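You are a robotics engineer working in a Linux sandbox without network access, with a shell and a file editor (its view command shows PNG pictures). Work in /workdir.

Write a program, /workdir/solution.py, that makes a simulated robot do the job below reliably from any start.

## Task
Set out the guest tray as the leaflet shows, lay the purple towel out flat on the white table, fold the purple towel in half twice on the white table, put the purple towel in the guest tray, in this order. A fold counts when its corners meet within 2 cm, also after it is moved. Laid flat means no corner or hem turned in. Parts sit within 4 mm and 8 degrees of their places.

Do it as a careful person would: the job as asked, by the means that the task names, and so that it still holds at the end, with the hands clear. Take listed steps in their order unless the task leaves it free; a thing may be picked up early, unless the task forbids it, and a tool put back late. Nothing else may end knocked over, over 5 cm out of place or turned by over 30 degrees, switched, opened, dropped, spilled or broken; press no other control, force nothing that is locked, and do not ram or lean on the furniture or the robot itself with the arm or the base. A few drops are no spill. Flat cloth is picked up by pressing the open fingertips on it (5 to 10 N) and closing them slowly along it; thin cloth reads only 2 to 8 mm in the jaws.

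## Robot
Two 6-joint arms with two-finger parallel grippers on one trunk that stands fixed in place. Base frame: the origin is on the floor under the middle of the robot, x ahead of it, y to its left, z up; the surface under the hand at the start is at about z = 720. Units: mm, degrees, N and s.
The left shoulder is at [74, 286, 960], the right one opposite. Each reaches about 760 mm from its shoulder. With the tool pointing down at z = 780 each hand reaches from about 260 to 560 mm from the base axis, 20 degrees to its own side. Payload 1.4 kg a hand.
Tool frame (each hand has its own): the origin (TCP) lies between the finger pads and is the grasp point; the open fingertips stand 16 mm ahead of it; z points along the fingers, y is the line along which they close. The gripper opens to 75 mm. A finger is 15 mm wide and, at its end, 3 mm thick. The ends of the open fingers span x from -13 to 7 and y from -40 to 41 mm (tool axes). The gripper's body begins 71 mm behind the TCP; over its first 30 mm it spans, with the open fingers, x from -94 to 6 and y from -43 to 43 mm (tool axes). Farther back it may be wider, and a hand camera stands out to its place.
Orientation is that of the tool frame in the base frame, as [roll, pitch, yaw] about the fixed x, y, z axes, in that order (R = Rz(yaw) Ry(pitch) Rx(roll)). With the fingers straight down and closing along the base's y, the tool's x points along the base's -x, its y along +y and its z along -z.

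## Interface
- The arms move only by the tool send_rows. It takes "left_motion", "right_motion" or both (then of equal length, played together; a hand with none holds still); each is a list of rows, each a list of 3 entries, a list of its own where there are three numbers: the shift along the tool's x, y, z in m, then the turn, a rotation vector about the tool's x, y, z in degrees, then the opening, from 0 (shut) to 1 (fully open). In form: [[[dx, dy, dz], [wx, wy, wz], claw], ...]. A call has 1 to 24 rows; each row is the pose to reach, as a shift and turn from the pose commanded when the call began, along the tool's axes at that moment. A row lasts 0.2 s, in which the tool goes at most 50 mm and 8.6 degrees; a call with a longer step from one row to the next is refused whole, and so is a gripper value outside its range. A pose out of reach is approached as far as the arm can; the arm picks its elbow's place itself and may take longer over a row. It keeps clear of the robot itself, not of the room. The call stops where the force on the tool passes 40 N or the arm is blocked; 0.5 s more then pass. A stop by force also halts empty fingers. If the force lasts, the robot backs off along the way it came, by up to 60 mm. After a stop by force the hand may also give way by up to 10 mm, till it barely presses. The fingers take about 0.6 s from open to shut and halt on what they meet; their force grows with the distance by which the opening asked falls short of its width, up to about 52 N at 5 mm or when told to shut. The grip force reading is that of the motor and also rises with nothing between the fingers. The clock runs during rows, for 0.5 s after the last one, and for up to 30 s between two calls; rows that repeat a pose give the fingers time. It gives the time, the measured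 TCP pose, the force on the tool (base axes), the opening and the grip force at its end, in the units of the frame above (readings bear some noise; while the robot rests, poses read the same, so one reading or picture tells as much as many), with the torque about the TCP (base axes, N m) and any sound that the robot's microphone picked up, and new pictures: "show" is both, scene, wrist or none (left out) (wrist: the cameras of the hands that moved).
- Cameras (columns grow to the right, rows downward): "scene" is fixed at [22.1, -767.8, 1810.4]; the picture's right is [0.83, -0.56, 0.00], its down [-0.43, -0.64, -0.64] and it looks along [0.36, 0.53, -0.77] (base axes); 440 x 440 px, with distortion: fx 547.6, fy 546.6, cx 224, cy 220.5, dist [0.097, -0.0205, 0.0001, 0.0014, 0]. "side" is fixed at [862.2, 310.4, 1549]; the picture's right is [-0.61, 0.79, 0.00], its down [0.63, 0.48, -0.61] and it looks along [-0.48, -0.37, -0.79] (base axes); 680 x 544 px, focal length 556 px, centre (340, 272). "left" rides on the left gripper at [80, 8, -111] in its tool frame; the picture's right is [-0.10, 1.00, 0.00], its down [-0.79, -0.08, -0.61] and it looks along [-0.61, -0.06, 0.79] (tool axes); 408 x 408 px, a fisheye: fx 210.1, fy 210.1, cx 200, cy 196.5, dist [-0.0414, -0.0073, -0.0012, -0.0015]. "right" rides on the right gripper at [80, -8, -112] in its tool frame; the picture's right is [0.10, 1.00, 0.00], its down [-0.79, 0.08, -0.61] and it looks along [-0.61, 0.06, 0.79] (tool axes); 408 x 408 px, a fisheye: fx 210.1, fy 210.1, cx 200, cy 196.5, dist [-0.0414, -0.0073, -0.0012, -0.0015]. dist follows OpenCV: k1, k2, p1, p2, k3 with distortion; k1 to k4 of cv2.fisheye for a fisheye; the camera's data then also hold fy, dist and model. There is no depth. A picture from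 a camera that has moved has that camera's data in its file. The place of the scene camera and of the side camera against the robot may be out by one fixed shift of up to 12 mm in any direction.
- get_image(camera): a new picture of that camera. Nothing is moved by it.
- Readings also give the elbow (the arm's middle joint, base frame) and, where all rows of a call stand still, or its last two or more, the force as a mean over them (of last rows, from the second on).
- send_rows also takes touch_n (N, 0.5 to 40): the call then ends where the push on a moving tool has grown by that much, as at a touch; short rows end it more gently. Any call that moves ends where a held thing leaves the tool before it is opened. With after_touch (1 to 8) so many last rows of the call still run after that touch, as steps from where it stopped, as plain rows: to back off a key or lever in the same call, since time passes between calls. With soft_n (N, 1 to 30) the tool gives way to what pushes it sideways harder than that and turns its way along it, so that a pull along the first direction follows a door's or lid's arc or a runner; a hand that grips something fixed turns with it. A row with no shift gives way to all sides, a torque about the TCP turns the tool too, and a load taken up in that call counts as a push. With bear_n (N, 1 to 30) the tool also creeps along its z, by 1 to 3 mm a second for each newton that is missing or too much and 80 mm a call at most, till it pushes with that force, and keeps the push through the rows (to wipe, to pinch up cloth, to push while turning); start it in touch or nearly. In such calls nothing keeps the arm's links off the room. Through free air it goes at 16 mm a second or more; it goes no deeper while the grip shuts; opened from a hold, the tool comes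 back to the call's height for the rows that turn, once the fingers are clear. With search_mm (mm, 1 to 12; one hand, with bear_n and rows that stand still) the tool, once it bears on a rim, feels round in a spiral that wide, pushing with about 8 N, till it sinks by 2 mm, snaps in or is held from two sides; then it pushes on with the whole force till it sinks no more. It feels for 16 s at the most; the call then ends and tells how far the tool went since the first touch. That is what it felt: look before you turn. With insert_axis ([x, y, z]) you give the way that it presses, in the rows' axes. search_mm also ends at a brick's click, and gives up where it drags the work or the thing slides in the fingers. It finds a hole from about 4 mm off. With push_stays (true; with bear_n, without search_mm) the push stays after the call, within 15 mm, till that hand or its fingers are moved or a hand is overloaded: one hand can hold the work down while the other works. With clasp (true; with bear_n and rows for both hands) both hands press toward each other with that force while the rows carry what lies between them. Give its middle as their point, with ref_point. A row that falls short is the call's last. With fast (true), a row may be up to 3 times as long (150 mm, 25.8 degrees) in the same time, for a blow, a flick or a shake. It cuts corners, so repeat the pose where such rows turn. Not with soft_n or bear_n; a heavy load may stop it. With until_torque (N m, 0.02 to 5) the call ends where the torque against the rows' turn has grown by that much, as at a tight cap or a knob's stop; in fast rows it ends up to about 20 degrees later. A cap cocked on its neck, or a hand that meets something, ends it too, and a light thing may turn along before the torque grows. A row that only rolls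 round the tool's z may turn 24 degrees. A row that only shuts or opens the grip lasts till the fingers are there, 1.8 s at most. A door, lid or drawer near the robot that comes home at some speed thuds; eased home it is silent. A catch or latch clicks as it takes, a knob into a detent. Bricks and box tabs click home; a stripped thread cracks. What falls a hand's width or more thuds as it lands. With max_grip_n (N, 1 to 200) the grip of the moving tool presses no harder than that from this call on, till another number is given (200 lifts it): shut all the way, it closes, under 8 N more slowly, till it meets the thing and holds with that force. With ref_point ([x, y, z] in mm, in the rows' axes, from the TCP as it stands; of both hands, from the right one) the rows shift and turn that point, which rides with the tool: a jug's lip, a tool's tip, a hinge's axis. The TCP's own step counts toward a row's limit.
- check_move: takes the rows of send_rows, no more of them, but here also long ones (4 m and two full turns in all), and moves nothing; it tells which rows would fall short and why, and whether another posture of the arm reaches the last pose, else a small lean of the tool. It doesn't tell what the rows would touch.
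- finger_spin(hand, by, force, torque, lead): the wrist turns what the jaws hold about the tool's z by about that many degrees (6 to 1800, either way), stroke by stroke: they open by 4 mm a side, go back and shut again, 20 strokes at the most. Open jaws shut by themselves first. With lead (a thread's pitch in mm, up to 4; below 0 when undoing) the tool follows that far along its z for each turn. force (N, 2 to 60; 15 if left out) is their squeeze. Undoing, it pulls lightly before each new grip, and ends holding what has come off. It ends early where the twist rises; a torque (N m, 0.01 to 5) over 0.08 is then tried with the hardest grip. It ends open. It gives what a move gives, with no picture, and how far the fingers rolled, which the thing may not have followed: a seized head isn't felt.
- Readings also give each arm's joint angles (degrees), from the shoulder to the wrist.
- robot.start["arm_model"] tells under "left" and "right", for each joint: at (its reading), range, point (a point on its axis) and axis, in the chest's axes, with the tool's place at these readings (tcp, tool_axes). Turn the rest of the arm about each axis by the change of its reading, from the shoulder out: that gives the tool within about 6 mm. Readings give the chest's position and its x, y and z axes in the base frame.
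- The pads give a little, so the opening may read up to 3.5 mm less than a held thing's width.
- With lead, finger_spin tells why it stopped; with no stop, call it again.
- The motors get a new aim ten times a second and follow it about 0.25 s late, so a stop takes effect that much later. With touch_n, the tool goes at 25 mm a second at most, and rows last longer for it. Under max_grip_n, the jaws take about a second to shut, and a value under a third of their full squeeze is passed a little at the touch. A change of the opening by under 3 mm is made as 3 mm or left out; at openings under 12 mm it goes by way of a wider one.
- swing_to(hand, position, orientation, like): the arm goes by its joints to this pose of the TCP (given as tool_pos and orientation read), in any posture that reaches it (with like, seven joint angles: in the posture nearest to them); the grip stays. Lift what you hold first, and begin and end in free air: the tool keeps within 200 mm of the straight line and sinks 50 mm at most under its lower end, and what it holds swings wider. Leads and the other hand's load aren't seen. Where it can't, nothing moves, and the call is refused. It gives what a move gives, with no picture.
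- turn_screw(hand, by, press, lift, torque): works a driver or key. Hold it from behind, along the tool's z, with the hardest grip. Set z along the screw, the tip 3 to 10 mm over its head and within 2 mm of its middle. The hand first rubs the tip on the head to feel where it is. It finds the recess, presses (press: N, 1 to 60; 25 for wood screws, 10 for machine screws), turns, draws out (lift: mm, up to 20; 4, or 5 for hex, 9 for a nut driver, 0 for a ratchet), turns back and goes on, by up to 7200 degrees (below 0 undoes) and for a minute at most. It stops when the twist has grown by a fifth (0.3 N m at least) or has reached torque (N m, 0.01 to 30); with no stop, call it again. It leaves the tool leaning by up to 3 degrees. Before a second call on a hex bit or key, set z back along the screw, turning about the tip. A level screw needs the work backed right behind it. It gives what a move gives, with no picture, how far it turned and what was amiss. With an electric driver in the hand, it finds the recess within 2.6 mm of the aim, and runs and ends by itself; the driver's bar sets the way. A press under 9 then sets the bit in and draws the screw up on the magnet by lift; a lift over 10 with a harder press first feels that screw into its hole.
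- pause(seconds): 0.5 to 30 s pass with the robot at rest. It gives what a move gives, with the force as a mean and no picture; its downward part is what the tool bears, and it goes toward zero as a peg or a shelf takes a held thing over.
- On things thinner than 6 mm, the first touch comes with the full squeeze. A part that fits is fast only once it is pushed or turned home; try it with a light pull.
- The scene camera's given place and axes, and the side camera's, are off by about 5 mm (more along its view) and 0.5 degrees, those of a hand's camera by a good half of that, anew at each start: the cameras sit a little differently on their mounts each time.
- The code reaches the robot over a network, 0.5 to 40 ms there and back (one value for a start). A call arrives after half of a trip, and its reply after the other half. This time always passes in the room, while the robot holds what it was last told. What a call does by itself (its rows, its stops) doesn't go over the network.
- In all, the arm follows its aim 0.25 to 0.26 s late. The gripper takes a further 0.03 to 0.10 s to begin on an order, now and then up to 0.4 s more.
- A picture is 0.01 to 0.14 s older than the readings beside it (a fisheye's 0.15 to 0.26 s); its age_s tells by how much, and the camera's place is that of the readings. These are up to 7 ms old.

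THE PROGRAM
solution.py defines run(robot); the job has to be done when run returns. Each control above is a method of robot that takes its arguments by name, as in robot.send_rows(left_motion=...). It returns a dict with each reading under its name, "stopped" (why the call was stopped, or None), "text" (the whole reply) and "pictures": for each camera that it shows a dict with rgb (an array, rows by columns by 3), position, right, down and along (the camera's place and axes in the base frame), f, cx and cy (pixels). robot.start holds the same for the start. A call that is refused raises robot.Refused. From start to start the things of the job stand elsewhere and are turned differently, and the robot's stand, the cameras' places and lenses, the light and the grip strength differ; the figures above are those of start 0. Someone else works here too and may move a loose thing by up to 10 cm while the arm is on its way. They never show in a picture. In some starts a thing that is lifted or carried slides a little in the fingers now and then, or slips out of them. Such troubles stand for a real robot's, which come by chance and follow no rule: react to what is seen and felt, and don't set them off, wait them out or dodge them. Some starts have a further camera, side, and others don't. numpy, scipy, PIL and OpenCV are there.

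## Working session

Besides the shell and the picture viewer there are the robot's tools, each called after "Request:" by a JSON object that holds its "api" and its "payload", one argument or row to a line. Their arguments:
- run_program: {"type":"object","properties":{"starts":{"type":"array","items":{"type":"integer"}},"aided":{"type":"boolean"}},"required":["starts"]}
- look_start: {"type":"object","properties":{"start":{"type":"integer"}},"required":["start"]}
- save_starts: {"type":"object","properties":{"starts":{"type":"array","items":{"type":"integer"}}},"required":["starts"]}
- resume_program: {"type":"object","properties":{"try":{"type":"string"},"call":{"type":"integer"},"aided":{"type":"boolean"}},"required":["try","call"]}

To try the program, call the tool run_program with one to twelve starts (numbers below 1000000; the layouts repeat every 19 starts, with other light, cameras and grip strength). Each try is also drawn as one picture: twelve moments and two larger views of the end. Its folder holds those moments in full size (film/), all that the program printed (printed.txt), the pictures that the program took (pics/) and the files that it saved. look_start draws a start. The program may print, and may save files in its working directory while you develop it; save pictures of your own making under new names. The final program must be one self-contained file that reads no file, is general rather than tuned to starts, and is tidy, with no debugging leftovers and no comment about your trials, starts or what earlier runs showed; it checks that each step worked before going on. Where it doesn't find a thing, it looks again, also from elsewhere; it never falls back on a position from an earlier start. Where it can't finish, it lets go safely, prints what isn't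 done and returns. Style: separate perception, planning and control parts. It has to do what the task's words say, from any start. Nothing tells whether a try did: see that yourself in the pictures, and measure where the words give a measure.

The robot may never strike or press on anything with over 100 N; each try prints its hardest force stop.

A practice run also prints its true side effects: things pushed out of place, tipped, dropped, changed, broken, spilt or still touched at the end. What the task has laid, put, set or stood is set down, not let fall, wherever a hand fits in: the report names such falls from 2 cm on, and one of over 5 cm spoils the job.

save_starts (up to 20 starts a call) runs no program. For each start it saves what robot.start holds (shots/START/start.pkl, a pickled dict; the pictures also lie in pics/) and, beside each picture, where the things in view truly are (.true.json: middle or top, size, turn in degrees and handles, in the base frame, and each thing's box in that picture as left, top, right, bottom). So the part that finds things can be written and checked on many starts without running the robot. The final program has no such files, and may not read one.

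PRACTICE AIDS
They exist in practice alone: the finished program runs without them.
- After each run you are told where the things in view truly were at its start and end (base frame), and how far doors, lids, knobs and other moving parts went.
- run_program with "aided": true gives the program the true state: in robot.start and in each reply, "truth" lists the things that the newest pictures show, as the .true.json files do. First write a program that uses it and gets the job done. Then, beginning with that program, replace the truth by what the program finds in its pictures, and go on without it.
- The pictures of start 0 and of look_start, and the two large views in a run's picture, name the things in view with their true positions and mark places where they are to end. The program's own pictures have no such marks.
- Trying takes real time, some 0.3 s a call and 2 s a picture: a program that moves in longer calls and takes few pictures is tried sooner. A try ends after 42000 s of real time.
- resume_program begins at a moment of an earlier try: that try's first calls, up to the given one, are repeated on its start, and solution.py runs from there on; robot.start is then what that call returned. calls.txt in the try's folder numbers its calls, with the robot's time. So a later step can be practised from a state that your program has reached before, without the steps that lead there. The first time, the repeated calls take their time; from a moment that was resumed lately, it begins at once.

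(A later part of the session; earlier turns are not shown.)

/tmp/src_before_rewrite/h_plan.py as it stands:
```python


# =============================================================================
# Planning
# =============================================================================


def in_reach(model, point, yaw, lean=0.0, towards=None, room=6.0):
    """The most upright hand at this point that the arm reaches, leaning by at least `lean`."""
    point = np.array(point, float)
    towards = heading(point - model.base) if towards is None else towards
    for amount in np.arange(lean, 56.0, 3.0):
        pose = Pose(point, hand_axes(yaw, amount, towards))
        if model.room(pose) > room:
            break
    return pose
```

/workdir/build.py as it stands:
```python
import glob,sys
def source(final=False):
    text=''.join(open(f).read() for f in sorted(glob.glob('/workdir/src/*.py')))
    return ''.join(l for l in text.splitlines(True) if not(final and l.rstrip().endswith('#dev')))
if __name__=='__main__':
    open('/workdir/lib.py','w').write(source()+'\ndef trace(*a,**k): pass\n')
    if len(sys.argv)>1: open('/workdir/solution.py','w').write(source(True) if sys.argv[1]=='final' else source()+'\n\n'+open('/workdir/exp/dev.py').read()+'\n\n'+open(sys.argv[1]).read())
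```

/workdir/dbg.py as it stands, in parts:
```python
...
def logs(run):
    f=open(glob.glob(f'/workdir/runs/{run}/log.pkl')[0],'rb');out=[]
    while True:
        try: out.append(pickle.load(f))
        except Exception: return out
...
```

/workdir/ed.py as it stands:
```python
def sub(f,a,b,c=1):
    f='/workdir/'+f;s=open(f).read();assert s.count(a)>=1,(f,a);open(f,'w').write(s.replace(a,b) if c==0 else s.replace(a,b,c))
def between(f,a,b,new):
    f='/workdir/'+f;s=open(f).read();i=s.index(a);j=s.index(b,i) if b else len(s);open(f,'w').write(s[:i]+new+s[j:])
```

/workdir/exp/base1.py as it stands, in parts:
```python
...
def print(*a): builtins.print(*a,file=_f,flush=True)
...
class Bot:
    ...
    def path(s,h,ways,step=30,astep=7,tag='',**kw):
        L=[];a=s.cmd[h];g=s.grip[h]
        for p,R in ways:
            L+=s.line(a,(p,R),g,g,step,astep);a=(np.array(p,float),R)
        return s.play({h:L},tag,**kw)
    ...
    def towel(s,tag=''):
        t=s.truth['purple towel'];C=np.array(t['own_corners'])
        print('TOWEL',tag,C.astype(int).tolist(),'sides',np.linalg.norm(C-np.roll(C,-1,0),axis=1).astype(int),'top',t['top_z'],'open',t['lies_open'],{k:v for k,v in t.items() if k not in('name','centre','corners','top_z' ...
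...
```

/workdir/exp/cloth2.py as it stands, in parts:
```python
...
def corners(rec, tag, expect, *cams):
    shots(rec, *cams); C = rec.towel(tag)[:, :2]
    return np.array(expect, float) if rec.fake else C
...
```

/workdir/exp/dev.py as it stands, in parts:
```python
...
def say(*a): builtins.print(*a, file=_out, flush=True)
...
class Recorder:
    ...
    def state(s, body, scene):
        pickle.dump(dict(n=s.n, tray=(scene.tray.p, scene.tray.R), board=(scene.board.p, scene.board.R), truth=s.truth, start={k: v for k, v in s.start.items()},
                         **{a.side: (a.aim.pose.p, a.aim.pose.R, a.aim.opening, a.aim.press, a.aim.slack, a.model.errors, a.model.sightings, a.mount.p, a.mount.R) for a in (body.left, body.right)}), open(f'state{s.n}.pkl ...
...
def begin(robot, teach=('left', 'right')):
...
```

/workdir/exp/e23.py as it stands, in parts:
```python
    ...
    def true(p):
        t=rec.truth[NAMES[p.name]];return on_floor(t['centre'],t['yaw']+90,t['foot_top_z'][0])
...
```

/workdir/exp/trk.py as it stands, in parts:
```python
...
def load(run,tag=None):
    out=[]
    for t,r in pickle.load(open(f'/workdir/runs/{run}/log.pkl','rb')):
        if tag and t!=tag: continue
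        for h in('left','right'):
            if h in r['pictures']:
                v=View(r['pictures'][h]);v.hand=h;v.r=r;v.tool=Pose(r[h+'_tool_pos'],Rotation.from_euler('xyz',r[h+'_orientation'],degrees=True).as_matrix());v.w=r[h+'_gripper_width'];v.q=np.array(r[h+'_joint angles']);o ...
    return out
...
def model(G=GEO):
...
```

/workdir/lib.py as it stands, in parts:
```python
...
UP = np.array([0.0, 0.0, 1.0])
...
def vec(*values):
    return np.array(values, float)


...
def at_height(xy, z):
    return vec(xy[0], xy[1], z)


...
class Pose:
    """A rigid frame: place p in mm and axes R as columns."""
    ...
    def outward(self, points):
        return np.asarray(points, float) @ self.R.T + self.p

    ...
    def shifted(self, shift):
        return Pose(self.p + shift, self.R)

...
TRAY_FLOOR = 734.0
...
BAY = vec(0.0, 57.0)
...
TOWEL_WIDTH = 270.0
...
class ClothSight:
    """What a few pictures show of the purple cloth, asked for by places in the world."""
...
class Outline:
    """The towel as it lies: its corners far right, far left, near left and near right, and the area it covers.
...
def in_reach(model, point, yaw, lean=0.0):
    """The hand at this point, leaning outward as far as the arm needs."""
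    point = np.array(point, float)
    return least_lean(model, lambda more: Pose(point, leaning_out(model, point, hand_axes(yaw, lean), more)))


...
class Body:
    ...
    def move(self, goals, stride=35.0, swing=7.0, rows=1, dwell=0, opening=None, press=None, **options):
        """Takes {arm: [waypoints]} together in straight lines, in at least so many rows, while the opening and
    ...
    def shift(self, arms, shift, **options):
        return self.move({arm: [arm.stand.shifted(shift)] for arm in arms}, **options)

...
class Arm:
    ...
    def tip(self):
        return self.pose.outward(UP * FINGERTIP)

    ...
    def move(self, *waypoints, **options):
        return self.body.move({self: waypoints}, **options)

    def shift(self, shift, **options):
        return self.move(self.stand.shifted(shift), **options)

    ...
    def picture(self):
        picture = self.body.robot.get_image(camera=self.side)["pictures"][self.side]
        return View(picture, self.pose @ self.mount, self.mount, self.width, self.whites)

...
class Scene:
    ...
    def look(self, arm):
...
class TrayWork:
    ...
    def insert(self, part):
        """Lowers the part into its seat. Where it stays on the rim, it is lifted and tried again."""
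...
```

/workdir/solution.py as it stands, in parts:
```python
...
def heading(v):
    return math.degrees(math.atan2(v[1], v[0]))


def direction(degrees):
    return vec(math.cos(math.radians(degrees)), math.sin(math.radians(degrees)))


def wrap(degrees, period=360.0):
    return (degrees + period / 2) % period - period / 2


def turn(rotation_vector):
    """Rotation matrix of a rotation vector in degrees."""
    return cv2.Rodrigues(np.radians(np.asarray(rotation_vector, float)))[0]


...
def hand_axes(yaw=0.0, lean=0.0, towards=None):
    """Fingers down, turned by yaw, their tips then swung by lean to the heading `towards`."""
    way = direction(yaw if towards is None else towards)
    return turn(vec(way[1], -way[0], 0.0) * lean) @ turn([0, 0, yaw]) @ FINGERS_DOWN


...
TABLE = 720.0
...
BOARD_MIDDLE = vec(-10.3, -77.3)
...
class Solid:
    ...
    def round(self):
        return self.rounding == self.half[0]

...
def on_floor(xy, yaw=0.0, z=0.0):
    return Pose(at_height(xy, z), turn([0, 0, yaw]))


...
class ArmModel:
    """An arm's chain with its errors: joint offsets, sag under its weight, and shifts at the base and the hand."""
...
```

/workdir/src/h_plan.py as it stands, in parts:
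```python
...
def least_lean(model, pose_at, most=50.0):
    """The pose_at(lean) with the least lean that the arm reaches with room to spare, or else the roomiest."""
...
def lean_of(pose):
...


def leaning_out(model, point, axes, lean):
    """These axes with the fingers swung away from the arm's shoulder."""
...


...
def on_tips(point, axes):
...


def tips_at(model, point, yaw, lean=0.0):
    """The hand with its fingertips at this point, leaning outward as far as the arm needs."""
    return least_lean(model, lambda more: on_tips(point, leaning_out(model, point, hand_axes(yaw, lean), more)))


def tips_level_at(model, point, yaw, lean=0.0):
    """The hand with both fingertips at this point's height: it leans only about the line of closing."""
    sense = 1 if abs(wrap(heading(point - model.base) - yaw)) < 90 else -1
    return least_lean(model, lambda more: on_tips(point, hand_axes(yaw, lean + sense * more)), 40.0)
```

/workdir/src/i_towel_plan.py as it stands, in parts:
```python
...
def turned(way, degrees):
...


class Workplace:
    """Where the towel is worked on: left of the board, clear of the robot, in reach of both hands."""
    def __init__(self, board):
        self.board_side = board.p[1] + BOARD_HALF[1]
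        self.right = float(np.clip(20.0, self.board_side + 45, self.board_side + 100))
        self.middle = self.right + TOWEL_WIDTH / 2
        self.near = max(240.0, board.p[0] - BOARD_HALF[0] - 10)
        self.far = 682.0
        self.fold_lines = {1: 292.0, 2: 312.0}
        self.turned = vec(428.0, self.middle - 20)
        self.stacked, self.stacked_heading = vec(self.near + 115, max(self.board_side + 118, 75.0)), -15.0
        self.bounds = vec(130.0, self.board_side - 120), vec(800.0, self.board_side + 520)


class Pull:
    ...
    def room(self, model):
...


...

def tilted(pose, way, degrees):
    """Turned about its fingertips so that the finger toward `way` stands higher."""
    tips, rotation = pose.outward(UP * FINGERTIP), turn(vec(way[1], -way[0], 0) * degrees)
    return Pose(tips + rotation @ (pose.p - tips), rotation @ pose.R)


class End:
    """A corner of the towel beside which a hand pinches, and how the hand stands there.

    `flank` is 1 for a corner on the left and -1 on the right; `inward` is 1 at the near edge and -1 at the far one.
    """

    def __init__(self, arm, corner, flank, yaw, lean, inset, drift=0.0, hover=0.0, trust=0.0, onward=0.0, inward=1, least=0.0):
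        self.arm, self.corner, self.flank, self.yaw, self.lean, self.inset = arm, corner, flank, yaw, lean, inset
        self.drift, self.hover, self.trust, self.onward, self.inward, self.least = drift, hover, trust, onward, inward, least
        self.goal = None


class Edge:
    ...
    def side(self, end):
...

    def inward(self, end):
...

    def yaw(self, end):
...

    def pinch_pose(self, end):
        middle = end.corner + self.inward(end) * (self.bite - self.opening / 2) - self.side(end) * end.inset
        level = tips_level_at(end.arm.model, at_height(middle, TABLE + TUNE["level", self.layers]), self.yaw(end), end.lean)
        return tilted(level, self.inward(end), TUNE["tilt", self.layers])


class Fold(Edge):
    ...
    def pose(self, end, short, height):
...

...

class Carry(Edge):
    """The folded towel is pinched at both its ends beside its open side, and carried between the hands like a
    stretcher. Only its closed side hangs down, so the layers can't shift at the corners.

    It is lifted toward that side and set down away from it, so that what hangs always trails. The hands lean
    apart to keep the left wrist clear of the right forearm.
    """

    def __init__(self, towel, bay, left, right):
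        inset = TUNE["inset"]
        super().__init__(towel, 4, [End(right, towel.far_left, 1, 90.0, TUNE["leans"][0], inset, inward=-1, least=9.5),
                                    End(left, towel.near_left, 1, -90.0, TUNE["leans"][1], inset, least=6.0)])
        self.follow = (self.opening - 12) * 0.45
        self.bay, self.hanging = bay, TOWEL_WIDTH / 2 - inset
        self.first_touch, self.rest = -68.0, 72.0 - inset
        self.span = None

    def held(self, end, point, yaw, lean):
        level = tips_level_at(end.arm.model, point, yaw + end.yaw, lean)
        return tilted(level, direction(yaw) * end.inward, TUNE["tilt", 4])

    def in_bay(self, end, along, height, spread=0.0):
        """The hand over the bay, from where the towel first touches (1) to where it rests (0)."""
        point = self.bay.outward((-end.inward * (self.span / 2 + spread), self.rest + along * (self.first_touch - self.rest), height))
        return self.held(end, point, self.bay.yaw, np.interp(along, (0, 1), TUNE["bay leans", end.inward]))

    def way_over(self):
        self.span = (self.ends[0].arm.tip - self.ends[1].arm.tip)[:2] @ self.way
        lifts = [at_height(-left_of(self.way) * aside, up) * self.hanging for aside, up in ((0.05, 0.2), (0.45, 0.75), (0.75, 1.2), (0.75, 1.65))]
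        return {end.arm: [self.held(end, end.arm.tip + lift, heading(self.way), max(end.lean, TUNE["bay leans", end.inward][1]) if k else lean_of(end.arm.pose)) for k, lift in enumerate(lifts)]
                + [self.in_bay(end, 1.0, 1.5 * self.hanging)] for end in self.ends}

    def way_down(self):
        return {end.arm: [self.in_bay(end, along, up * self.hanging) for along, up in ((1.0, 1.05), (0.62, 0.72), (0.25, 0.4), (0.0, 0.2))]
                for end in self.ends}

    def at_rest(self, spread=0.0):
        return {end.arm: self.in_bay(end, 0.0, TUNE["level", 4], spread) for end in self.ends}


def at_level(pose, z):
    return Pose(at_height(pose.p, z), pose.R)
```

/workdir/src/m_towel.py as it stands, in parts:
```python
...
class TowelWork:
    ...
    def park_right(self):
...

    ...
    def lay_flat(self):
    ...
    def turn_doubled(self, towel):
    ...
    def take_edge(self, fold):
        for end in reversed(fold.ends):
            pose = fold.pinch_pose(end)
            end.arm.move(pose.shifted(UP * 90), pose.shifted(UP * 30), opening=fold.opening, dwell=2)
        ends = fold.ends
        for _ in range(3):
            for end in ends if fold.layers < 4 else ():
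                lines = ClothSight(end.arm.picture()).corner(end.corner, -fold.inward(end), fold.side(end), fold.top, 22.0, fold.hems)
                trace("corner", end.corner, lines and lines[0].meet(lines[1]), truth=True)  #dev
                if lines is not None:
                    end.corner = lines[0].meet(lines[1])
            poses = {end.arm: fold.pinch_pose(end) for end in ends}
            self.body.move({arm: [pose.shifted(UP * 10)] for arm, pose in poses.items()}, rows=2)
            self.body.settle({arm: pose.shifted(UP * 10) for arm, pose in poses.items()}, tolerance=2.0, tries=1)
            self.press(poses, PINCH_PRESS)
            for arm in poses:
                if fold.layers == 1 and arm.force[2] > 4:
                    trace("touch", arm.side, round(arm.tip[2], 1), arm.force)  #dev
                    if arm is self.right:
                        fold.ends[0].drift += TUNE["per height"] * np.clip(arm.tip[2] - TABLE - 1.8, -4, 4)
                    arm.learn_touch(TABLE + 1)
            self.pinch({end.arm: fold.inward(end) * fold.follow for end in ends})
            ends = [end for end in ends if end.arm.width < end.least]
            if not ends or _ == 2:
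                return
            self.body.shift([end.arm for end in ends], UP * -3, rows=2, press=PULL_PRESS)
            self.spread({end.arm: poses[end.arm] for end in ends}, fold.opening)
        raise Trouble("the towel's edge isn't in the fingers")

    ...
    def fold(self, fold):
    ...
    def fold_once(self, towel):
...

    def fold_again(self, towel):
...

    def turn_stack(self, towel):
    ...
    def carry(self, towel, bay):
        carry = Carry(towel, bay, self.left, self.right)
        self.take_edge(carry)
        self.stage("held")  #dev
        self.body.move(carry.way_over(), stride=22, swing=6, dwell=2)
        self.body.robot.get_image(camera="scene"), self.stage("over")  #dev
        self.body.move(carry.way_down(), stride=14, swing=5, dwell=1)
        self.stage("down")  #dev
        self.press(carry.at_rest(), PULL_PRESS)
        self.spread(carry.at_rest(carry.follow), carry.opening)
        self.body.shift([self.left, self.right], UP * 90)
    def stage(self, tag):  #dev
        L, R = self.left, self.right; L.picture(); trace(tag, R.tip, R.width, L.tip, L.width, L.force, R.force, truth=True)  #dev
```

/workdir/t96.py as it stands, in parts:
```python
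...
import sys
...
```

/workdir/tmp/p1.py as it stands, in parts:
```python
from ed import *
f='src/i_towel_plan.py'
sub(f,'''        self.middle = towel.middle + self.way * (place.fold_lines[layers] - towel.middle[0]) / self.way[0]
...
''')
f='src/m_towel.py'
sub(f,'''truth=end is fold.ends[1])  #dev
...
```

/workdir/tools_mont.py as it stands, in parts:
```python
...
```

```bash
cd /workdir && cat > exp/e35.py <<'E'
TUNE={"sweep":(22,15),('bite',1):30,('bite',2):44,('outside',1):18,('outside',2):18,('stripe',1):7,('stripe',-1):3,'per height':1.5,
 ('right',1):(12,30,27,55,.4,16.5),('left',1):(0,20,3,43,.85,12),('right',2):(25,26,-4,0,0,12),('left',2):(-20,26,-1,0,0,12),
 ('back',1,1):0,('back',1,-1):0,('back',2,-1):5,('back',2,1):1,('tip',-1):36,('tip',1):36,('tilt',1):0,('tilt',2):5,('level',1):1,('level',2):2,
 ('outside',4):14,('level',4):7,('tilt',4):7,('bite',4):48,'inset':42,'leans':(12,25),('bay leans',-1):(8,25),('bay leans',1):(33,33)}
def fake_towel(rec,w,scene,short=False):
        C=[np.array(rec.truth['purple towel']['own_corners'])[:,:2]];p=w.place
        def rect(c,hx,hy,h=0,hems=(True,False)): return Outline([np.array(c)+turned(vec(a*hx,b*hy),h) for a,b in((1,-1),(1,1),(-1,1),(-1,-1))],1,hems)
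        S=rect((392,p.turned[1]),68,102,0,(False,True))
        seq=[Outline(C[0],1,(True,False)),rect((p.near+205,p.middle),205,135),rect((394,p.middle),102,135),rect((432,p.middle+90),102,135,-43),rect(p.turned,135,102,4,(False,True)),S]
        seq+=[rect(p.stacked+25,68,102,38,(False,True))]+[rect(p.stacked+vec(*eval(os.environ.get('OFF','0,0'))),102,68,p.stacked_heading+float(os.environ.get('DH',0)))]*5
        if C[0][:2,0].mean()<p.far-30: seq.insert(1,rect((p.far-120,p.middle),120,135))
        if short: return seq[-1]
        globals()['find_towel']=lambda *a:seq.pop(0)
        ClothSight.corner=ClothSight.edge=ClothSight.stripe=lambda *a,**k:None;scene.look=lambda a:a.picture()
def experiment(robot):
    rec,body,scene,L,R=begin(robot)
    w=TowelWork(body,scene)
    if rec.fake: fake_towel(rec,w,scene)
    say('variant',(-1,0),'yb',w.place.board_side)
    w.park_right()
    if rec.fake and os.environ.get('SHORT'): t=fake_towel(rec,w,scene,True);L.move(in_reach(L.model,(400,w.place.middle,930),0))
    else:
        t=w.lay_flat();rec.towel('FLAT')
        t=w.fold_once(t);rec.towel('FOLD1')
        t=w.turn_doubled(t);rec.towel('TURNED')
        t=w.fold_again(t);rec.towel('FOLD2')
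        t=w.turn_stack(t);rec.towel('STACKED');rec.state(body,scene)
    say('use C');w.carry(t,scene.tray@Pose(at_height(BAY,TRAY_FLOOR)));w.park_right()
    L.move(in_reach(L.model,scene.tray.outward((10,70,900)),0),dwell=2);L.picture();rec.towel('END')
E
python build.py exp/e35.py && time NEAR=1 SHORT=1 python dry.py 0 2 3 5 7 9 15 2>&1 | cut -c1-170 | grep -v "touched\|pressed\|spread\|pinched\|taught\|variant\|END"
```

```text
===== 0
use C
   LIMIT 35 right [ 46.  73.  42.  36.  70. -21.] [448. 163. 769.]
   LIMIT 37 right [ 46.  75.  42.  35.  70. -21.] [444. 157. 745.]
#21 t=44 w=1 held [425,180,630] 15.0 [309,208,719] 15.0 [0,0,0] [0,0,-1] TRUE [[713,147,727],[669,414,723],[427,391,725],[495,143,723]] 0.53
#25 t=50 w=2 over [461,-123,875] 15.0 [345,-125,884] 15.0 [0,0,0] [0,0,-1] TRUE [[713,147,727],[669,414,723],[427,391,725],[495,143,723]] 0.53
#27 t=54 w=2 down [464,-26,746] 15.0 [344,-19,749] 15.0 [0,0,0] [0,0,-1] TRUE [[713,147,727],[669,414,723],[427,391,725],[495,143,723]] 0.53
   LIMIT 54 right [ 34.  71.  42.  68.  79. -55.] [465. -28. 763.]
===== 2
use C
   LIMIT 32 right [ 44.  67.  41.  50.  72. -27.] [443. 119. 810.]
   LIMIT 38 right [ 44.  72.  42.  46.  73. -27.] [444. 116. 761.]
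#21 t=45 w=2 held [425,130,652] 15.0 [310,158,716] 15.0 [1,0,0] [0,-1,0] TRUE [[618,57,727],[711,312,723],[489,411,725],[426,160,723]] 0.54
#24 t=50 w=2 over [418,-173,879] 15.0 [293,-173,869] 15.0 [1,0,0] [0,-1,0] TRUE [[618,57,727],[711,312,723],[489,411,725],[426,160,723]] 0.54
#26 t=54 w=2 down [411,-76,747] 15.0 [297,-74,760] 15.0 [1,0,0] [0,-1,0] TRUE [[618,57,727],[711,312,723],[489,411,725],[426,160,723]] 0.54
===== 3
   LIMIT 12 right [-53.  -2.  98.  80.  90. -53.] [ 182. -519. 1014.]
use C
#21 t=46 w=2 held [423,84,653] 15.0 [309,114,712] 15.0 [0,1,-1] [0,0,1] TRUE [[630,-70,727],[698,193,723],[467,269,725],[429,14,723]] 0.54
#25 t=53 w=2 over [413,-273,873] 15.0 [296,-273,877] 15.0 [0,1,-1] [0,0,1] TRUE [[630,-70,727],[698,193,723],[467,269,725],[429,14,723]] 0.54
#27 t=56 w=2 down [414,-173,753] 15.0 [298,-174,761] 15.0 [0,1,-1] [0,0,1] TRUE [[630,-70,727],[698,193,723],[467,269,725],[429,14,723]] 0.54
   NEAR 66 (111, 'roll', 'fore', 4) [ 274. -166.  889.] [ 320. -292.  918.]
===== 5
   LIMIT 6 left [47. 54. 43. 76. 92. 84.] [380. -98. 901.]
use C
#21 t=44 w=2 held [423,84,653] 15.0 [309,114,712] 15.0 [0,0,0] [0,0,0] TRUE [[549,-11,727],[681,226,723],[477,358,725],[376,121,723]] 0.54
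   NEAR 49 (124, 'roll', 'fore', 2) [ 293. -212.  899.] [ 410. -231.  893.]
#25 t=51 w=2 over [414,-224,875] 15.0 [296,-223,877] 15.0 [0,0,0] [0,0,0] TRUE [[549,-11,727],[681,226,723],[477,358,725],[376,121,723]] 0.54
   NEAR 51 (124, 'roll', 'fore', 0) [ 295. -114.  780.] [ 410. -128.  770.]
#27 t=54 w=2 down [410,-124,748] 15.0 [298,-124,760] 15.0 [0,0,0] [0,0,0] TRUE [[549,-11,727],[681,226,723],[477,358,725],[376,121,723]] 0.54
===== 7
use C
#21 t=46 w=2 held [424,230,602] 15.0 [309,259,722] 15.0 [0,0,0] [0,0,0] TRUE [[498,149,727],[612,396,723],[398,512,725],[316,268,723]] 0.54
   LIMIT 46 right [ 49.  69.  43.  45.  74. -21.] [411. 156. 787.]
#25 t=52 w=3 over [414,-73,876] 15.0 [295,-72,876] 15.0 [0,0,0] [0,0,0] TRUE [[498,149,727],[612,396,723],[398,512,725],[316,268,723]] 0.54
#27 t=55 w=3 down [413,26,749] 15.0 [294,28,754] 15.0 [0,0,0] [0,0,0] TRUE [[498,149,727],[612,396,723],[398,512,725],[316,268,723]] 0.54
   LIMIT 62 right [ 41.  72.  42.  64.  79. -49.] [441.  24. 752.]
   NEAR 67 (34, 'roll', 'roll', 10) [361.  11. 900.] [324. -95. 920.]
===== 9
   LIMIT 6 left [26. 56. 43. 69. 93. 32.] [504.  62. 885.]
use C
   LIMIT 33 right [ 46.  71.  43.  19.  64. -16.] [471. 213. 810.]
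   LIMIT 38 right [ 46.  77.  42.  15.  64. -16.] [471. 210. 758.]
#21 t=46 w=2 held [456,233,606] 15.0 [339,259,719] 15.0 [1,1,0] [-1,0,0] TRUE [[662,192,727],[714,458,723],[479,522,725],[456,265,723]] 0.54
#25 t=53 w=3 over [517,-73,876] 15.0 [394,-72,876] 15.0 [1,1,0] [-1,0,0] TRUE [[662,192,727],[714,458,723],[479,522,725],[456,265,723]] 0.54
#27 t=56 w=4 down [511,28,748] 15.0 [393,28,754] 15.0 [1,1,0] [-1,0,0] TRUE [[662,192,727],[714,458,723],[479,522,725],[456,265,723]] 0.54
===== 15
   LIMIT 6 left [43. 55. 43. 67. 91. 80.] [431. -98. 902.]
use C
#21 t=46 w=2 held [423,84,653] 15.0 [309,114,712] 15.0 [0,0,0] [0,0,0] TRUE [[658,8,727],[719,272,723],[486,343,725],[455,87,723]] 0.54
   NEAR 51 (126, 'roll', 'fore', 2) [ 344. -212.  899.] [ 461. -231.  895.]
#25 t=52 w=2 over [464,-224,876] 15.0 [346,-223,877] 15.0 [0,0,0] [0,0,0] TRUE [[658,8,727],[719,272,723],[486,343,725],[455,87,723]] 0.54
   NEAR 52 (126, 'roll', 'fore', 0) [ 345. -114.  781.] [ 462. -126.  777.]
#27 t=55 w=2 down [463,-123,753] 15.0 [348,-124,761] 15.0 [0,0,0] [0,0,0] TRUE [[658,8,727],[719,272,723],[486,343,725],[455,87,723]] 0.54
   NEAR 55 (126, 'roll', 'fore', 0) [ 339. -111.  751.] [ 460. -133.  757.]
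   NEAR 64 (113, 'roll', 'fore', 2) [ 324. -116.  888.] [ 484. -126.  888.]
real	0m24.397s
user	0m23.106s
sys	0m1.067s
```

```bash
cd /workdir && cat > /tmp/e.py <<'E'
from ed import *
f='src/h_plan.py'
between(f,'def tips_level_at',None,'''def tips_level_at(model, point, yaw, lean=0.0, tilt=(0.0, 0.0)):
    """The hand with both fingertips at this point's height: to reach it, it leans only about the line of closing.

    The finger toward `tilt` is raised by turning the hand so many degrees as that vector is long.
    """
    sense = 1 if abs(wrap(heading(point - model.base) - yaw)) < 90 else -1
    tilting = turn((tilt[1], -tilt[0], 0))
    return least_lean(model, lambda more: on_tips(point, tilting @ hand_axes(yaw, lean + sense * more)), 40.0)
''')
f='src/i_towel_plan.py'
between(f,'def tilted','class End:','')
sub(f,'''        level = tips_level_at(end.arm.model, at_height(middle, TABLE + TUNE["level", self.layers]), self.yaw(end), end.lean)
        return tilted(level, self.inward(end), TUNE["tilt", self.layers])
''','''        return tips_level_at(end.arm.model, at_height(middle, TABLE + TUNE["level", self.layers]), self.yaw(end), end.lean,
                             self.inward(end) * TUNE["tilt", self.layers])
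''')
sub(f,'''        level = tips_level_at(end.arm.model, point, yaw + end.yaw, lean)
        return tilted(level, direction(yaw) * end.inward, TUNE["tilt", 4])
''','''        return tips_level_at(end.arm.model, point, yaw + end.yaw, lean, direction(yaw) * end.inward * TUNE["tilt", 4])
''')
E
python /tmp/e.py; python build.py exp/e35.py; cat > t95.py <<'E'
import pickle,json,glob,runpy
G=runpy.run_path('solution.py');globals().update(G)
for k in (0,1,2,3,5,7,9,15):
    st=pickle.load(open(f'shots/{k}/start.pkl','rb'));T={}
    for f in glob.glob(f'shots/{k}/pics/*.true.json'):
        for t in json.load(open(f))['things']: T[t['name']]=t
    t=np.array(T['bamboo guest tray']['centre']);tray=on_floor(t);board=tray@on_floor(BOARD_MIDDLE);p=Workplace(board)
    class A: pass
    L,R=A(),A();L.model,R.model=ArmModel(st,'left'),ArmModel(st,'right');out=[]
    for off,dh in((vec(0,0),0),(vec(25,22),0),(vec(25,22),9),(vec(-14,-16),-9)):
        o=Outline([p.stacked+off+turned(vec(a*102,b*68),p.stacked_heading+dh) for a,b in((1,-1),(1,1),(-1,1),(-1,-1))],1,(True,False))
        c=Carry(o,tray@Pose(at_height(BAY,TRAY_FLOOR)),L,R)
        for e in c.ends: P=c.pinch_pose(e);out.append('%2d(%d)'%(lean_of(P),e.arm.model.room(P)))
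        out.append('/')
    c.span=120;out.append('bay')
    for al,h,sp in((1,140,0),(0,7,0),(0,7,22)):
        for e in c.ends: P=c.in_bay(e,al,h,sp);out.append('%2d(%d)'%(lean_of(P),e.arm.model.room(P)))
        out.append('/')
    print(k,round(p.board_side),p.stacked.round(),' '.join(out))
E
python t95.py
```

```text
0 51 [355. 169.] 36(5) 25(22) / 45(6) 25(17) / 52(3) 25(24) / 26(5) 25(15) / bay 25(12) 33(45) / 12(5) 33(55) / 19(5) 33(51) /
1 51 [355. 169.] 36(5) 25(22) / 45(5) 25(17) / 52(3) 25(24) / 26(5) 25(15) / bay 25(21) 33(55) / 10(27) 33(46) / 10(18) 33(42) /
2 1 [355. 119.] 28(6) 25(24) / 36(6) 25(29) / 43(5) 25(25) / 18(5) 25(26) / bay 25(18) 33(40) / 10(32) 33(57) / 10(28) 33(53) /
3 -99 [355.  75.] 21(6) 25(28) / 29(6) 25(32) / 35(5) 25(29) / 13(9) 25(30) / bay 25(12) 38(6) / 10(37) 33(50) / 10(34) 33(54) /
5 -49 [355.  75.] 21(6) 25(28) / 29(5) 25(32) / 35(5) 25(29) / 13(9) 25(30) / bay 25(15) 33(21) / 10(35) 33(64) / 10(31) 33(65) /
7 101 [355. 219.] 46(6) 25(9) / 13(-1) 24(5) / 13(-1) 25(17) / 35(6) 21(5) / bay 25(22) 33(59) / 10(9) 33(37) / 14(6) 33(33) /
9 101 [385. 219.] 52(5) 25(9) / 13(-1) 24(5) / 13(-1) 25(17) / 40(5) 21(5) / bay 38(5) 33(46) / 39(5) 33(59) / 48(4) 33(53) /
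15 -49 [355.  75.] 21(6) 25(28) / 29(6) 25(32) / 35(5) 25(29) / 13(9) 25(30) / bay 25(8) 33(6) / 10(26) 33(55) / 10(19) 33(59) /
```

```bash
cd /workdir && cat > /tmp/e.py <<'E'
from ed import *
f='src/h_plan.py'
between(f,'def tips_at',None,'''def tilting(tilt):
    """Raises the finger toward `tilt`, by turning the hand so many degrees as that vector is long."""
    return turn((tilt[1], -tilt[0], 0))


def tips_at(model, point, yaw, lean=0.0, tilt=(0.0, 0.0)):
    """The hand with its fingertips at this point, leaning outward as far as the arm needs."""
    return least_lean(model, lambda more: on_tips(point, leaning_out(model, point, tilting(tilt) @ hand_axes(yaw, lean), more)))


def tips_level_at(model, point, yaw, lean=0.0, tilt=(0.0, 0.0)):
    """The hand with its fingertips at this point: to reach it, it leans only about the line of closing."""
    sense = 1 if abs(wrap(heading(point - model.base) - yaw)) < 90 else -1
    return least_lean(model, lambda more: on_tips(point, tilting(tilt) @ hand_axes(yaw, lean + sense * more)), 40.0)
''')
f='src/i_towel_plan.py'
sub(f,'''self.stacked, self.stacked_heading = vec(self.near + 115, max(self.board_side + 118, 75.0)), -15.0''','''self.right_hand_far = self.board_side < 25
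        self.stacked = vec(self.near + (115 if self.right_hand_far else 130), max(self.board_side + 118, 75.0))
        self.stacked_heading = -15.0 if self.right_hand_far else 15.0''')
between(f,'class Carry','def at_level','''class Carry(Edge):
    """The folded towel is pinched at both its ends beside its open side, and carried between the hands like a
    stretcher. Only its closed side hangs down, so the layers can't shift at the corners.

    It is lifted toward that side and set down away from it, so that what hangs always trails. The hands lean
    apart to keep one's wrist clear of the other's forearm; the right one stands up again beside the bottles.
    """

    def __init__(self, towel, place, bay, left, right):
        inset = TUNE["inset"]
        far, near = (right, left) if place.right_hand_far else (left, right)
        yaws, self.leans = {right: 90.0, left: -90.0}, dict(zip((right, left), TUNE["leans", place.right_hand_far]))
        super().__init__(towel, 4, [End(near, towel.near_left, 1, yaws[near], self.leans[near][0], inset, least=6.0),
                                    End(far, towel.far_left, 1, yaws[far], self.leans[far][0], inset, inward=-1, least=9.5)])
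        self.follow = (self.opening - 12) * 0.45
        self.bay, self.hanging = bay, TOWEL_WIDTH / 2 - inset
        self.first_touch, self.rest = -68.0, 72.0 - inset
        self.span = None

    def held(self, end, point, yaw, lean, reach=tips_at):
        return reach(end.arm.model, point, yaw + end.yaw, lean, direction(yaw) * end.inward * TUNE["tilt", 4])

    def in_bay(self, end, along, height, spread=0.0, reach=tips_at):
        """The hand over the bay, from where the towel first touches (1) to where it rests (0)."""
        point = self.bay.outward((-end.inward * (self.span / 2 + spread), self.rest + along * (self.first_touch - self.rest), height))
        _, carrying, resting = self.leans[end.arm]
        return self.held(end, point, self.bay.yaw, resting + along * (carrying - resting), reach)

    def way_over(self):
        self.span = (self.ends[1].arm.tip - self.ends[0].arm.tip)[:2] @ self.way
        ways = {}
        for end in self.ends:
            lifts = [at_height(-self.side(end) * aside, up) * self.hanging for aside, up in ((0.05, 0.2), (0.45, 0.75), (0.75, 1.2), (0.75, 1.65))]
            leans = np.linspace(lean_of(end.arm.pose), self.leans[end.arm][1], len(lifts))
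            ways[end.arm] = [self.held(end, end.arm.tip + lift, heading(self.way), lean) for lift, lean in zip(lifts, leans)]
            ways[end.arm].append(self.in_bay(end, 1.0, 1.5 * self.hanging))
        return ways

    def way_down(self):
        return {end.arm: [self.in_bay(end, along, up * self.hanging) for along, up in ((1.0, 1.05), (0.62, 0.72), (0.25, 0.4), (0.0, 0.2))]
                for end in self.ends}

    def at_rest(self, spread=0.0):
        return {end.arm: self.in_bay(end, 0.0, TUNE["level", 4], spread, tips_level_at) for end in self.ends}


''')
sub('src/m_towel.py','Carry(towel, bay,','Carry(towel, self.place, bay,')
sub('exp/e35.py',"'leans':(12,25),('bay leans',-1):(8,25),('bay leans',1):(33,33)}","('leans',True):((12,27,8),(25,35,35)),('leans',False):((28,32,8),(20,25,22))}")
sub('t95.py','Carry(o,','Carry(o,p,')
sub('t95.py','c.in_bay(e,al,h,sp)','c.in_bay(e,al,h,sp,tips_at if al else tips_level_at)')
sub('exp/e35.py',"w.park_right()\n    L.move(in_reach(L.model,scene.tray.outward((10,70,900)),0),dwell=2);L.picture();rec.towel('END')","w.part_hands();rec.towel('END')")
sub('src/m_towel.py','''        self.body.shift([self.left, self.right], UP * 90)
''','''        self.body.shift([self.left, self.right], UP * 110)

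    def part_hands(self):
        left, right = self.left, self.right
        self.body.move({left: [in_reach(left.model, left.pose.p + vec(0, 110, 40), -90.0, 20.0), in_reach(left.model, (330, self.place.board_side + 220, 930), 0.0)],
                        right: [in_reach(right.model, right.pose.p + vec(0, -30, 40), 90.0, 10.0), in_reach(right.model, self.scene.tray.outward((20, 40, 900)), 20.0)]}, dwell=2)
        self.scene.look(right)
''')
E
python /tmp/e.py; python build.py exp/e35.py; python t95.py;  NEAR=1 SHORT=1 python dry.py 0 1 2 3 5 7 9 15 2>&1 | cut -c1-110 | grep "NEAR\|LIMIT\|===\|CRASH\|held\|down"
```

```text
0 51 [370. 169.] 28(45) 21(46) / 28(32) 21(41) / 28(34) 21(46) / 28(49) 21(43) / bay 32(48) 36(5) / 10(56) 23(8) / 10(58) 28(5) /
1 51 [370. 169.] 28(45) 21(46) / 28(32) 21(40) / 28(34) 21(46) / 28(49) 21(43) / bay 32(38) 30(5) / 10(59) 23(32) / 10(56) 23(23) /
2 1 [355. 119.] 25(24) 28(6) / 25(29) 36(6) / 25(25) 43(5) / 25(26) 18(5) / bay 35(43) 27(19) / 35(55) 10(32) / 35(51) 10(28) /
3 -99 [355.  75.] 25(28) 21(6) / 25(32) 29(6) / 25(29) 35(5) / 25(30) 13(9) / bay 38(5) 27(11) / 35(53) 10(37) / 35(56) 10(34) /
5 -49 [355.  75.] 25(28) 21(6) / 25(32) 29(5) / 25(29) 35(5) / 25(30) 13(9) / bay 35(25) 27(15) / 35(66) 10(35) / 35(63) 10(31) /
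7 101 [370. 219.] 28(26) 21(43) / 28(7) 21(37) / 28(11) 21(43) / 28(30) 21(40) / bay 32(43) 26(5) / 10(55) 23(42) / 10(56) 23(35) /
9 101 [400. 219.] 28(18) 21(38) / 33(6) 21(32) / 31(6) 21(38) / 28(24) 21(36) / bay 32(49) 37(5) / 10(40) 30(5) / 10(45) 41(5) /
15 -49 [355.  75.] 25(28) 21(6) / 25(32) 29(6) / 25(29) 35(5) / 25(30) 13(9) / bay 35(11) 27(8) / 35(57) 10(26) / 35(62) 10(19) /
===== 0
#21 t=42 w=1 held [307,180,658] 15.0 [425,208,693] 15.0 [0,0,0] [0,0,-1] TRUE [[713,147,727],[669,414,723],[42
   NEAR 42 (127, 'body', 'roll', 22) [ 465. -113.  895.] [ 338. -134.  889.]
   NEAR 47 (111, 'fore', 'wr', 14) [466. -15. 776.] [341. -27. 771.]
#26 t=51 w=2 down [345,-23,750] 15.0 [465,-21,752] 15.0 [0,0,0] [0,0,-1] TRUE [[713,147,727],[669,414,723],[42
   NEAR 51 (111, 'fore', 'wr', 0) [462. -18. 759.] [336. -35. 755.]
   NEAR 52 (114, 'fore', 'wr', 0) [457. -13. 737.] [331. -40. 740.]
   NEAR 53 (114, 'fore', 'wr', 2) [456. -13. 714.] [331. -40. 724.]
   NEAR 54 (113, 'fore', 'wr', 2) [458. -14. 693.] [331. -40. 710.]
   NEAR 55 (113, 'fore', 'wr', 0) [483. -11. 694.] [310. -37. 715.]
   NEAR 59 (115, 'fore', 'roll', 4) [489. -17. 910.] [319. -28. 904.]
   NEAR 60 (115, 'fore', 'roll', 0) [320. 272. 928.] [422. -77. 901.]
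===== 1
#21 t=43 w=1 held [307,180,658] 15.0 [425,208,693] 15.0 [-1,1,0] [0,-1,0] TRUE [[581,96,727],[695,342,723],[48
#26 t=52 w=2 down [295,-23,751] 15.0 [418,-23,759] 15.0 [-1,1,0] [0,-1,0] TRUE [[581,96,727],[695,342,723],[48
   NEAR 52 (127, 'fore', 'wr', 4) [410. -16. 753.] [287. -36. 755.]
   NEAR 53 (125, 'fore', 'wr', 2) [403.  -9. 727.] [282. -41. 742.]
   NEAR 54 (120, 'fore', 'wr', 2) [402.  -8. 701.] [282. -41. 729.]
   NEAR 55 (117, 'fore', 'wr', 2) [405. -11. 678.] [282. -40. 716.]
   NEAR 56 (117, 'fore', 'wr', 0) [428.  -9. 677.] [262. -37. 722.]
   NEAR 60 (114, 'fore', 'roll', 4) [439. -18. 910.] [269. -29. 903.]
   NEAR 62 (114, 'fore', 'roll', 0) [320. 272. 928.] [371. -77. 900.]
===== 2
   LIMIT 27 right [ 44.  66.  42.  50.  70. -27.] [442. 118. 810.]
   NEAR 27 (85, 'body', 'roll', 12) [395. 180. 931.] [440. 116. 777.]
   NEAR 31 (84, 'body', 'wr', 4) [274. 177. 773.] [440. 116. 777.]
#21 t=45 w=1 held [425,130,644] 15.0 [310,158,716] 15.0 [1,0,0] [0,-1,0] TRUE [[618,57,727],[711,312,723],[489
#26 t=53 w=2 down [411,-76,747] 15.0 [297,-74,759] 15.0 [1,0,0] [0,-1,0] TRUE [[618,57,727],[711,312,723],[489
   LIMIT 62 right [ 32.  47.  54.  80.  80. -58.] [434. -78. 907.]
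===== 3
   LIMIT 12 right [-53.  -2.  98.  80.  90. -53.] [ 182. -519. 1014.]
   NEAR 28 (69, 'body', 'roll', 16) [395. 134. 932.] [440.  74. 781.]
   NEAR 32 (66, 'body', 'wr', 4) [274. 133. 773.] [440.  74. 781.]
#21 t=46 w=1 held [423,84,646] 15.0 [309,114,712] 15.0 [0,1,-1] [0,0,1] TRUE [[630,-70,727],[698,193,723],[467
#27 t=56 w=2 down [412,-173,749] 15.0 [298,-174,761] 15.0 [0,1,-1] [0,0,1] TRUE [[630,-70,727],[698,193,723],[
   NEAR 65 (115, 'roll', 'fore', 4) [ 274. -166.  909.] [ 432. -177.  904.]
   NEAR 66 (115, 'roll', 'fore', 0) [322. 126. 925.] [ 368. -226.  900.]
===== 5
   LIMIT 6 left [47. 54. 43. 76. 92. 84.] [380. -98. 901.]
   NEAR 26 (88, 'body', 'roll', 14) [395. 154. 932.] [440.  73. 777.]
   NEAR 30 (79, 'body', 'wr', 4) [274. 133. 773.] [440.  73. 777.]
#21 t=44 w=1 held [423,84,646] 15.0 [309,114,712] 15.0 [0,0,0] [0,0,0] TRUE [[549,-11,727],[681,226,723],[477,
#27 t=54 w=2 down [415,-124,750] 15.0 [295,-123,754] 15.0 [0,0,0] [0,0,0] TRUE [[549,-11,727],[681,226,723],[4
   NEAR 62 (125, 'roll', 'fore', 4) [ 274. -116.  906.] [ 433. -127.  905.]
   NEAR 64 (125, 'roll', 'fore', 0) [324. 174. 927.] [ 368. -177.  901.]
===== 7
#21 t=43 w=1 held [307,229,643] 15.0 [426,259,695] 15.0 [0,0,0] [0,0,0] TRUE [[498,149,727],[612,396,723],[398
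#26 t=52 w=2 down [293,27,750] 15.0 [418,27,759] 15.0 [0,0,0] [0,0,0] TRUE [[498,149,727],[612,396,723],[398,5
   NEAR 61 (107, 'fore', 'roll', 4) [439.  33. 908.] [269.  22. 905.]
   NEAR 62 (107, 'fore', 'roll', 0) [320. 320. 928.] [372. -27. 901.]
===== 9
   LIMIT 6 left [26. 56. 43. 69. 93. 32.] [504.  62. 885.]
   NEAR 32 (126, 'fore', 'roll', 10) [470. 273. 778.] [308. 214. 776.]
#21 t=44 w=1 held [337,229,640] 15.0 [456,259,688] 15.0 [1,1,0] [-1,0,0] TRUE [[662,192,727],[714,458,723],[47
   NEAR 44 (123, 'body', 'roll', 22) [515. -62. 895.] [388. -84. 892.]
   NEAR 49 (97, 'fore', 'wr', 14) [519.  34. 780.] [390.  23. 773.]
#26 t=53 w=2 down [393,27,750] 15.0 [518,28,755] 15.0 [1,1,0] [-1,0,0] TRUE [[662,192,727],[714,458,723],[479,
   NEAR 53 (97, 'fore', 'wr', 0) [514.  35. 759.] [386.  15. 755.]
   NEAR 54 (112, 'fore', 'wr', 0) [505.  41. 732.] [380.  10. 734.]
   NEAR 55 (115, 'fore', 'wr', 0) [504.  42. 706.] [380.   9. 714.]
   NEAR 56 (115, 'fore', 'wr', 2) [507.  40. 682.] [381.  10. 694.]
   NEAR 57 (115, 'fore', 'wr', 0) [529.  43. 680.] [359.  13. 701.]
   NEAR 60 (126, 'fore', 'roll', 4) [543.  36. 802.] [370.  24. 799.]
   LIMIT 61 left [ 20.  62.  43.  60.  48. -63.] [542.  35. 857.]
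   NEAR 61 (114, 'fore', 'roll', 4) [540.  36. 910.] [369.  23. 908.]
   NEAR 62 (114, 'fore', 'roll', 0) [321. 321. 929.] [473. -26. 901.]
===== 15
   LIMIT 6 left [43. 55. 43. 67. 91. 80.] [431. -98. 902.]
   LIMIT 28 right [ 42.  62.  43.  59.  73. -31.] [442.  75. 839.]
   NEAR 28 (86, 'body', 'roll', 14) [395. 153. 932.] [442.  75. 780.]
   NEAR 32 (78, 'body', 'wr', 4) [274. 133. 773.] [442.  75. 780.]
#21 t=46 w=1 held [423,84,646] 15.0 [309,114,712] 15.0 [0,0,0] [0,0,0] TRUE [[658,8,727],[719,272,723],[486,34
   NEAR 46 (126, 'roll', 'fore', 24) [ 341. -213.  891.] [ 464. -233.  892.]
   NEAR 51 (121, 'roll', 'fore', 2) [ 346. -212.  908.] [ 458. -229.  899.]
   NEAR 52 (121, 'roll', 'fore', 0) [ 342. -113.  774.] [ 465. -128.  773.]
#27 t=55 w=2 down [465,-125,749] 15.0 [345,-123,754] 15.0 [0,0,0] [0,0,0] TRUE [[658,8,727],[719,272,723],[486
   NEAR 64 (110, 'roll', 'fore', 4) [ 324. -115.  908.] [ 484. -126.  907.]
   NEAR 65 (110, 'roll', 'fore', 0) [322. 175. 929.] [ 419. -176.  902.]
```

```bash
cd /workdir && cat > /tmp/e.py <<'E'
from ed import *
f='src/i_towel_plan.py'
between(f,'        far, near = (right, left)','        self.follow = (self.opening - 12)','''        self.leans = dict(zip((right, left), TUNE["leans", place.right_hand_far]))
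        ends = [End(arm, towel.far_left if far else towel.near_left, 1, yaw, self.leans[arm][0], inset,
                    inward=-1 if far else 1, least=9.5 if far else 6.0)
                for arm, yaw, far in ((right, 90.0, place.right_hand_far), (left, -90.0, not place.right_hand_far))]
        super().__init__(towel, 4, ends)
''')
sub(f,'self.span = (self.ends[1].arm.tip - self.ends[0].arm.tip)[:2] @ self.way','self.span = -sum(end.arm.tip[:2] @ self.inward(end) for end in self.ends)')
sub(f,'def in_bay(self, end, along, height, spread=0.0, reach=tips_at):','def in_bay(self, end, along, height, spread=0.0):')
sub(f,'resting + along * (carrying - resting), reach)','resting + along * (carrying - resting), tips_at if along > 0.5 else tips_level_at)')
sub(f,', spread, tips_level_at) for',', spread) for')
f='src/m_towel.py'
sub(f,'''        for end in reversed(fold.ends):
            pose = fold.pinch_pose(end)
            end.arm.move(pose.shifted(UP * 90), pose.shifted(UP * 30), opening=fold.opening, dwell=2)
''','''        for end in reversed(fold.ends):
            end.arm.move(fold.pinch_pose(end).shifted(UP * 80), opening=fold.opening)
        self.body.move({end.arm: [fold.pinch_pose(end).shifted(UP * 30)] for end in fold.ends}, dwell=2)
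''')
between(f,'        self.body.move({left: [in_reach(left.model, left.pose.p + vec(0, 110','        self.scene.look(right)','''        self.body.move({left: [in_reach(left.model, left.pose.p + vec(0, 140, 30), -90.0, 25.0)],
                        right: [in_reach(right.model, right.pose.p + vec(0, -50, 30), 90.0, 15.0)]})
        left.move(in_reach(left.model, (330, self.place.board_side + 240, 930), 0.0))
        right.move(in_reach(right.model, self.scene.tray.outward((20, 40, 900)), 20.0), dwell=2)
''')
sub('t95.py',',tips_at if al else tips_level_at)',')')
E
python /tmp/e.py; python build.py exp/e35.py;  NEAR=1 SHORT=1 python dry.py 0 1 2 3 5 7 9 15 2>&1 | cut -c1-110 | grep "NEAR\|LIMIT\|===\|CRASH"; python - <<'E'
import sys;sys.path.insert(0,'/workdir')
from dbg import *
log=logs('040_start143')
for n,(name,kw,res) in enumerate(log): print(n,name,res.get('left_tool_pos'),res.get('left_orientation'),res.get('stopped'),list(res.get('pictures',{})))
from tools_mont import mont
ims=[log[0][2]['pictures'][c]['rgb'] for c in('left','right')]+[r['pictures'][k['camera']]['rgb'] for n,k,r in log if n=='get_image']
cv2.imwrite('/workdir/tmp/m.png',np.hstack([cv2.resize(i[...,::-1],(330,330)) for i in ims]))
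E
```

```text
===== 0
   NEAR 47 (113, 'fore', 'wr', 14) [469. -15. 776.] [339. -27. 771.]
   NEAR 50 (113, 'fore', 'wr', 0) [465. -18. 759.] [334. -35. 755.]
   NEAR 52 (115, 'fore', 'wr', 0) [459. -13. 737.] [329. -40. 740.]
   NEAR 53 (116, 'fore', 'wr', 2) [458. -13. 714.] [329. -40. 725.]
   NEAR 54 (114, 'fore', 'wr', 2) [460. -14. 693.] [329. -40. 710.]
   NEAR 54 (114, 'fore', 'wr', 0) [485. -11. 693.] [308. -37. 716.]
   NEAR 59 (117, 'fore', 'roll', 4) [491. -17. 910.] [317. -28. 904.]
   NEAR 60 (117, 'fore', 'roll', 0) [487. 125. 934.] [315. -80. 930.]
===== 1
   NEAR 53 (127, 'fore', 'wr', 2) [405.  -9. 727.] [280. -41. 742.]
   NEAR 54 (123, 'fore', 'wr', 2) [404.  -8. 701.] [280. -41. 729.]
   NEAR 55 (120, 'fore', 'roll', 2) [407. -11. 678.] [280. -40. 717.]
   NEAR 55 (120, 'fore', 'roll', 0) [430.  -9. 677.] [260. -37. 722.]
   NEAR 60 (115, 'fore', 'roll', 4) [442. -18. 910.] [267. -29. 903.]
   NEAR 61 (115, 'fore', 'roll', 0) [438. 122. 932.] [265. -81. 928.]
===== 2
===== 3
   LIMIT 12 right [-53.  -2.  98.  80.  90. -53.] [ 182. -519. 1014.]
   NEAR 64 (115, 'roll', 'fore', 4) [ 276. -166.  909.] [ 430. -177.  904.]
   NEAR 65 (115, 'roll', 'fore', 0) [273. -22. 931.] [ 429. -227.  929.]
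===== 5
   LIMIT 6 left [47. 54. 43. 76. 92. 84.] [380. -98. 901.]
   NEAR 62 (124, 'roll', 'fore', 4) [ 276. -116.  906.] [ 431. -127.  905.]
   NEAR 63 (124, 'roll', 'fore', 0) [272.  28. 929.] [ 429. -178.  930.]
===== 7
   NEAR 61 (107, 'fore', 'roll', 4) [440.  33. 908.] [268.  22. 905.]
   NEAR 63 (107, 'fore', 'roll', 0) [436. 172. 931.] [266. -31. 930.]
===== 9
   LIMIT 6 left [26. 56. 43. 69. 93. 32.] [504.  62. 885.]
   NEAR 43 (124, 'body', 'roll', 22) [515. -63. 895.] [387. -84. 892.]
   NEAR 49 (109, 'fore', 'wr', 14) [517.  37. 776.] [389.  23. 773.]
   NEAR 52 (109, 'fore', 'wr', 0) [517.  32. 761.] [385.  15. 755.]
   NEAR 54 (113, 'fore', 'wr', 0) [507.  39. 737.] [379.  10. 734.]
   NEAR 54 (117, 'fore', 'wr', 0) [507.  39. 713.] [379.   9. 714.]
   NEAR 55 (119, 'fore', 'wr', 0) [510.  37. 692.] [380.  10. 695.]
   NEAR 56 (119, 'fore', 'wr', 0) [533.  42. 690.] [358.  13. 701.]
   NEAR 59 (127, 'fore', 'roll', 4) [544.  36. 802.] [369.  24. 799.]
   NEAR 61 (116, 'fore', 'roll', 4) [541.  36. 910.] [368.  23. 908.]
   NEAR 62 (116, 'fore', 'roll', 0) [538. 177. 936.] [366. -30. 933.]
===== 15
   LIMIT 6 left [43. 55. 43. 67. 91. 80.] [431. -98. 902.]
   NEAR 45 (126, 'roll', 'fore', 24) [ 343. -213.  891.] [ 462. -233.  892.]
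   NEAR 50 (121, 'roll', 'fore', 2) [ 348. -212.  908.] [ 456. -229.  899.]
   NEAR 51 (121, 'roll', 'fore', 0) [ 344. -113.  774.] [ 463. -128.  773.]
   NEAR 63 (110, 'roll', 'fore', 4) [ 326. -115.  908.] [ 482. -126.  907.]
   NEAR 65 (110, 'roll', 'fore', 0) [322.  27. 931.] [ 480. -178.  932.]
0 start [271.1, 1.8, 947.4] [179.4, -0.1, 179.7] None ['scene', 'right', 'left', 'side']
1 get_image None None None ['left']
2 send_rows [343.8, -48.7, 890.2] [-179.8, 6.4, 109.3] None []
3 get_image None None None ['left']
```

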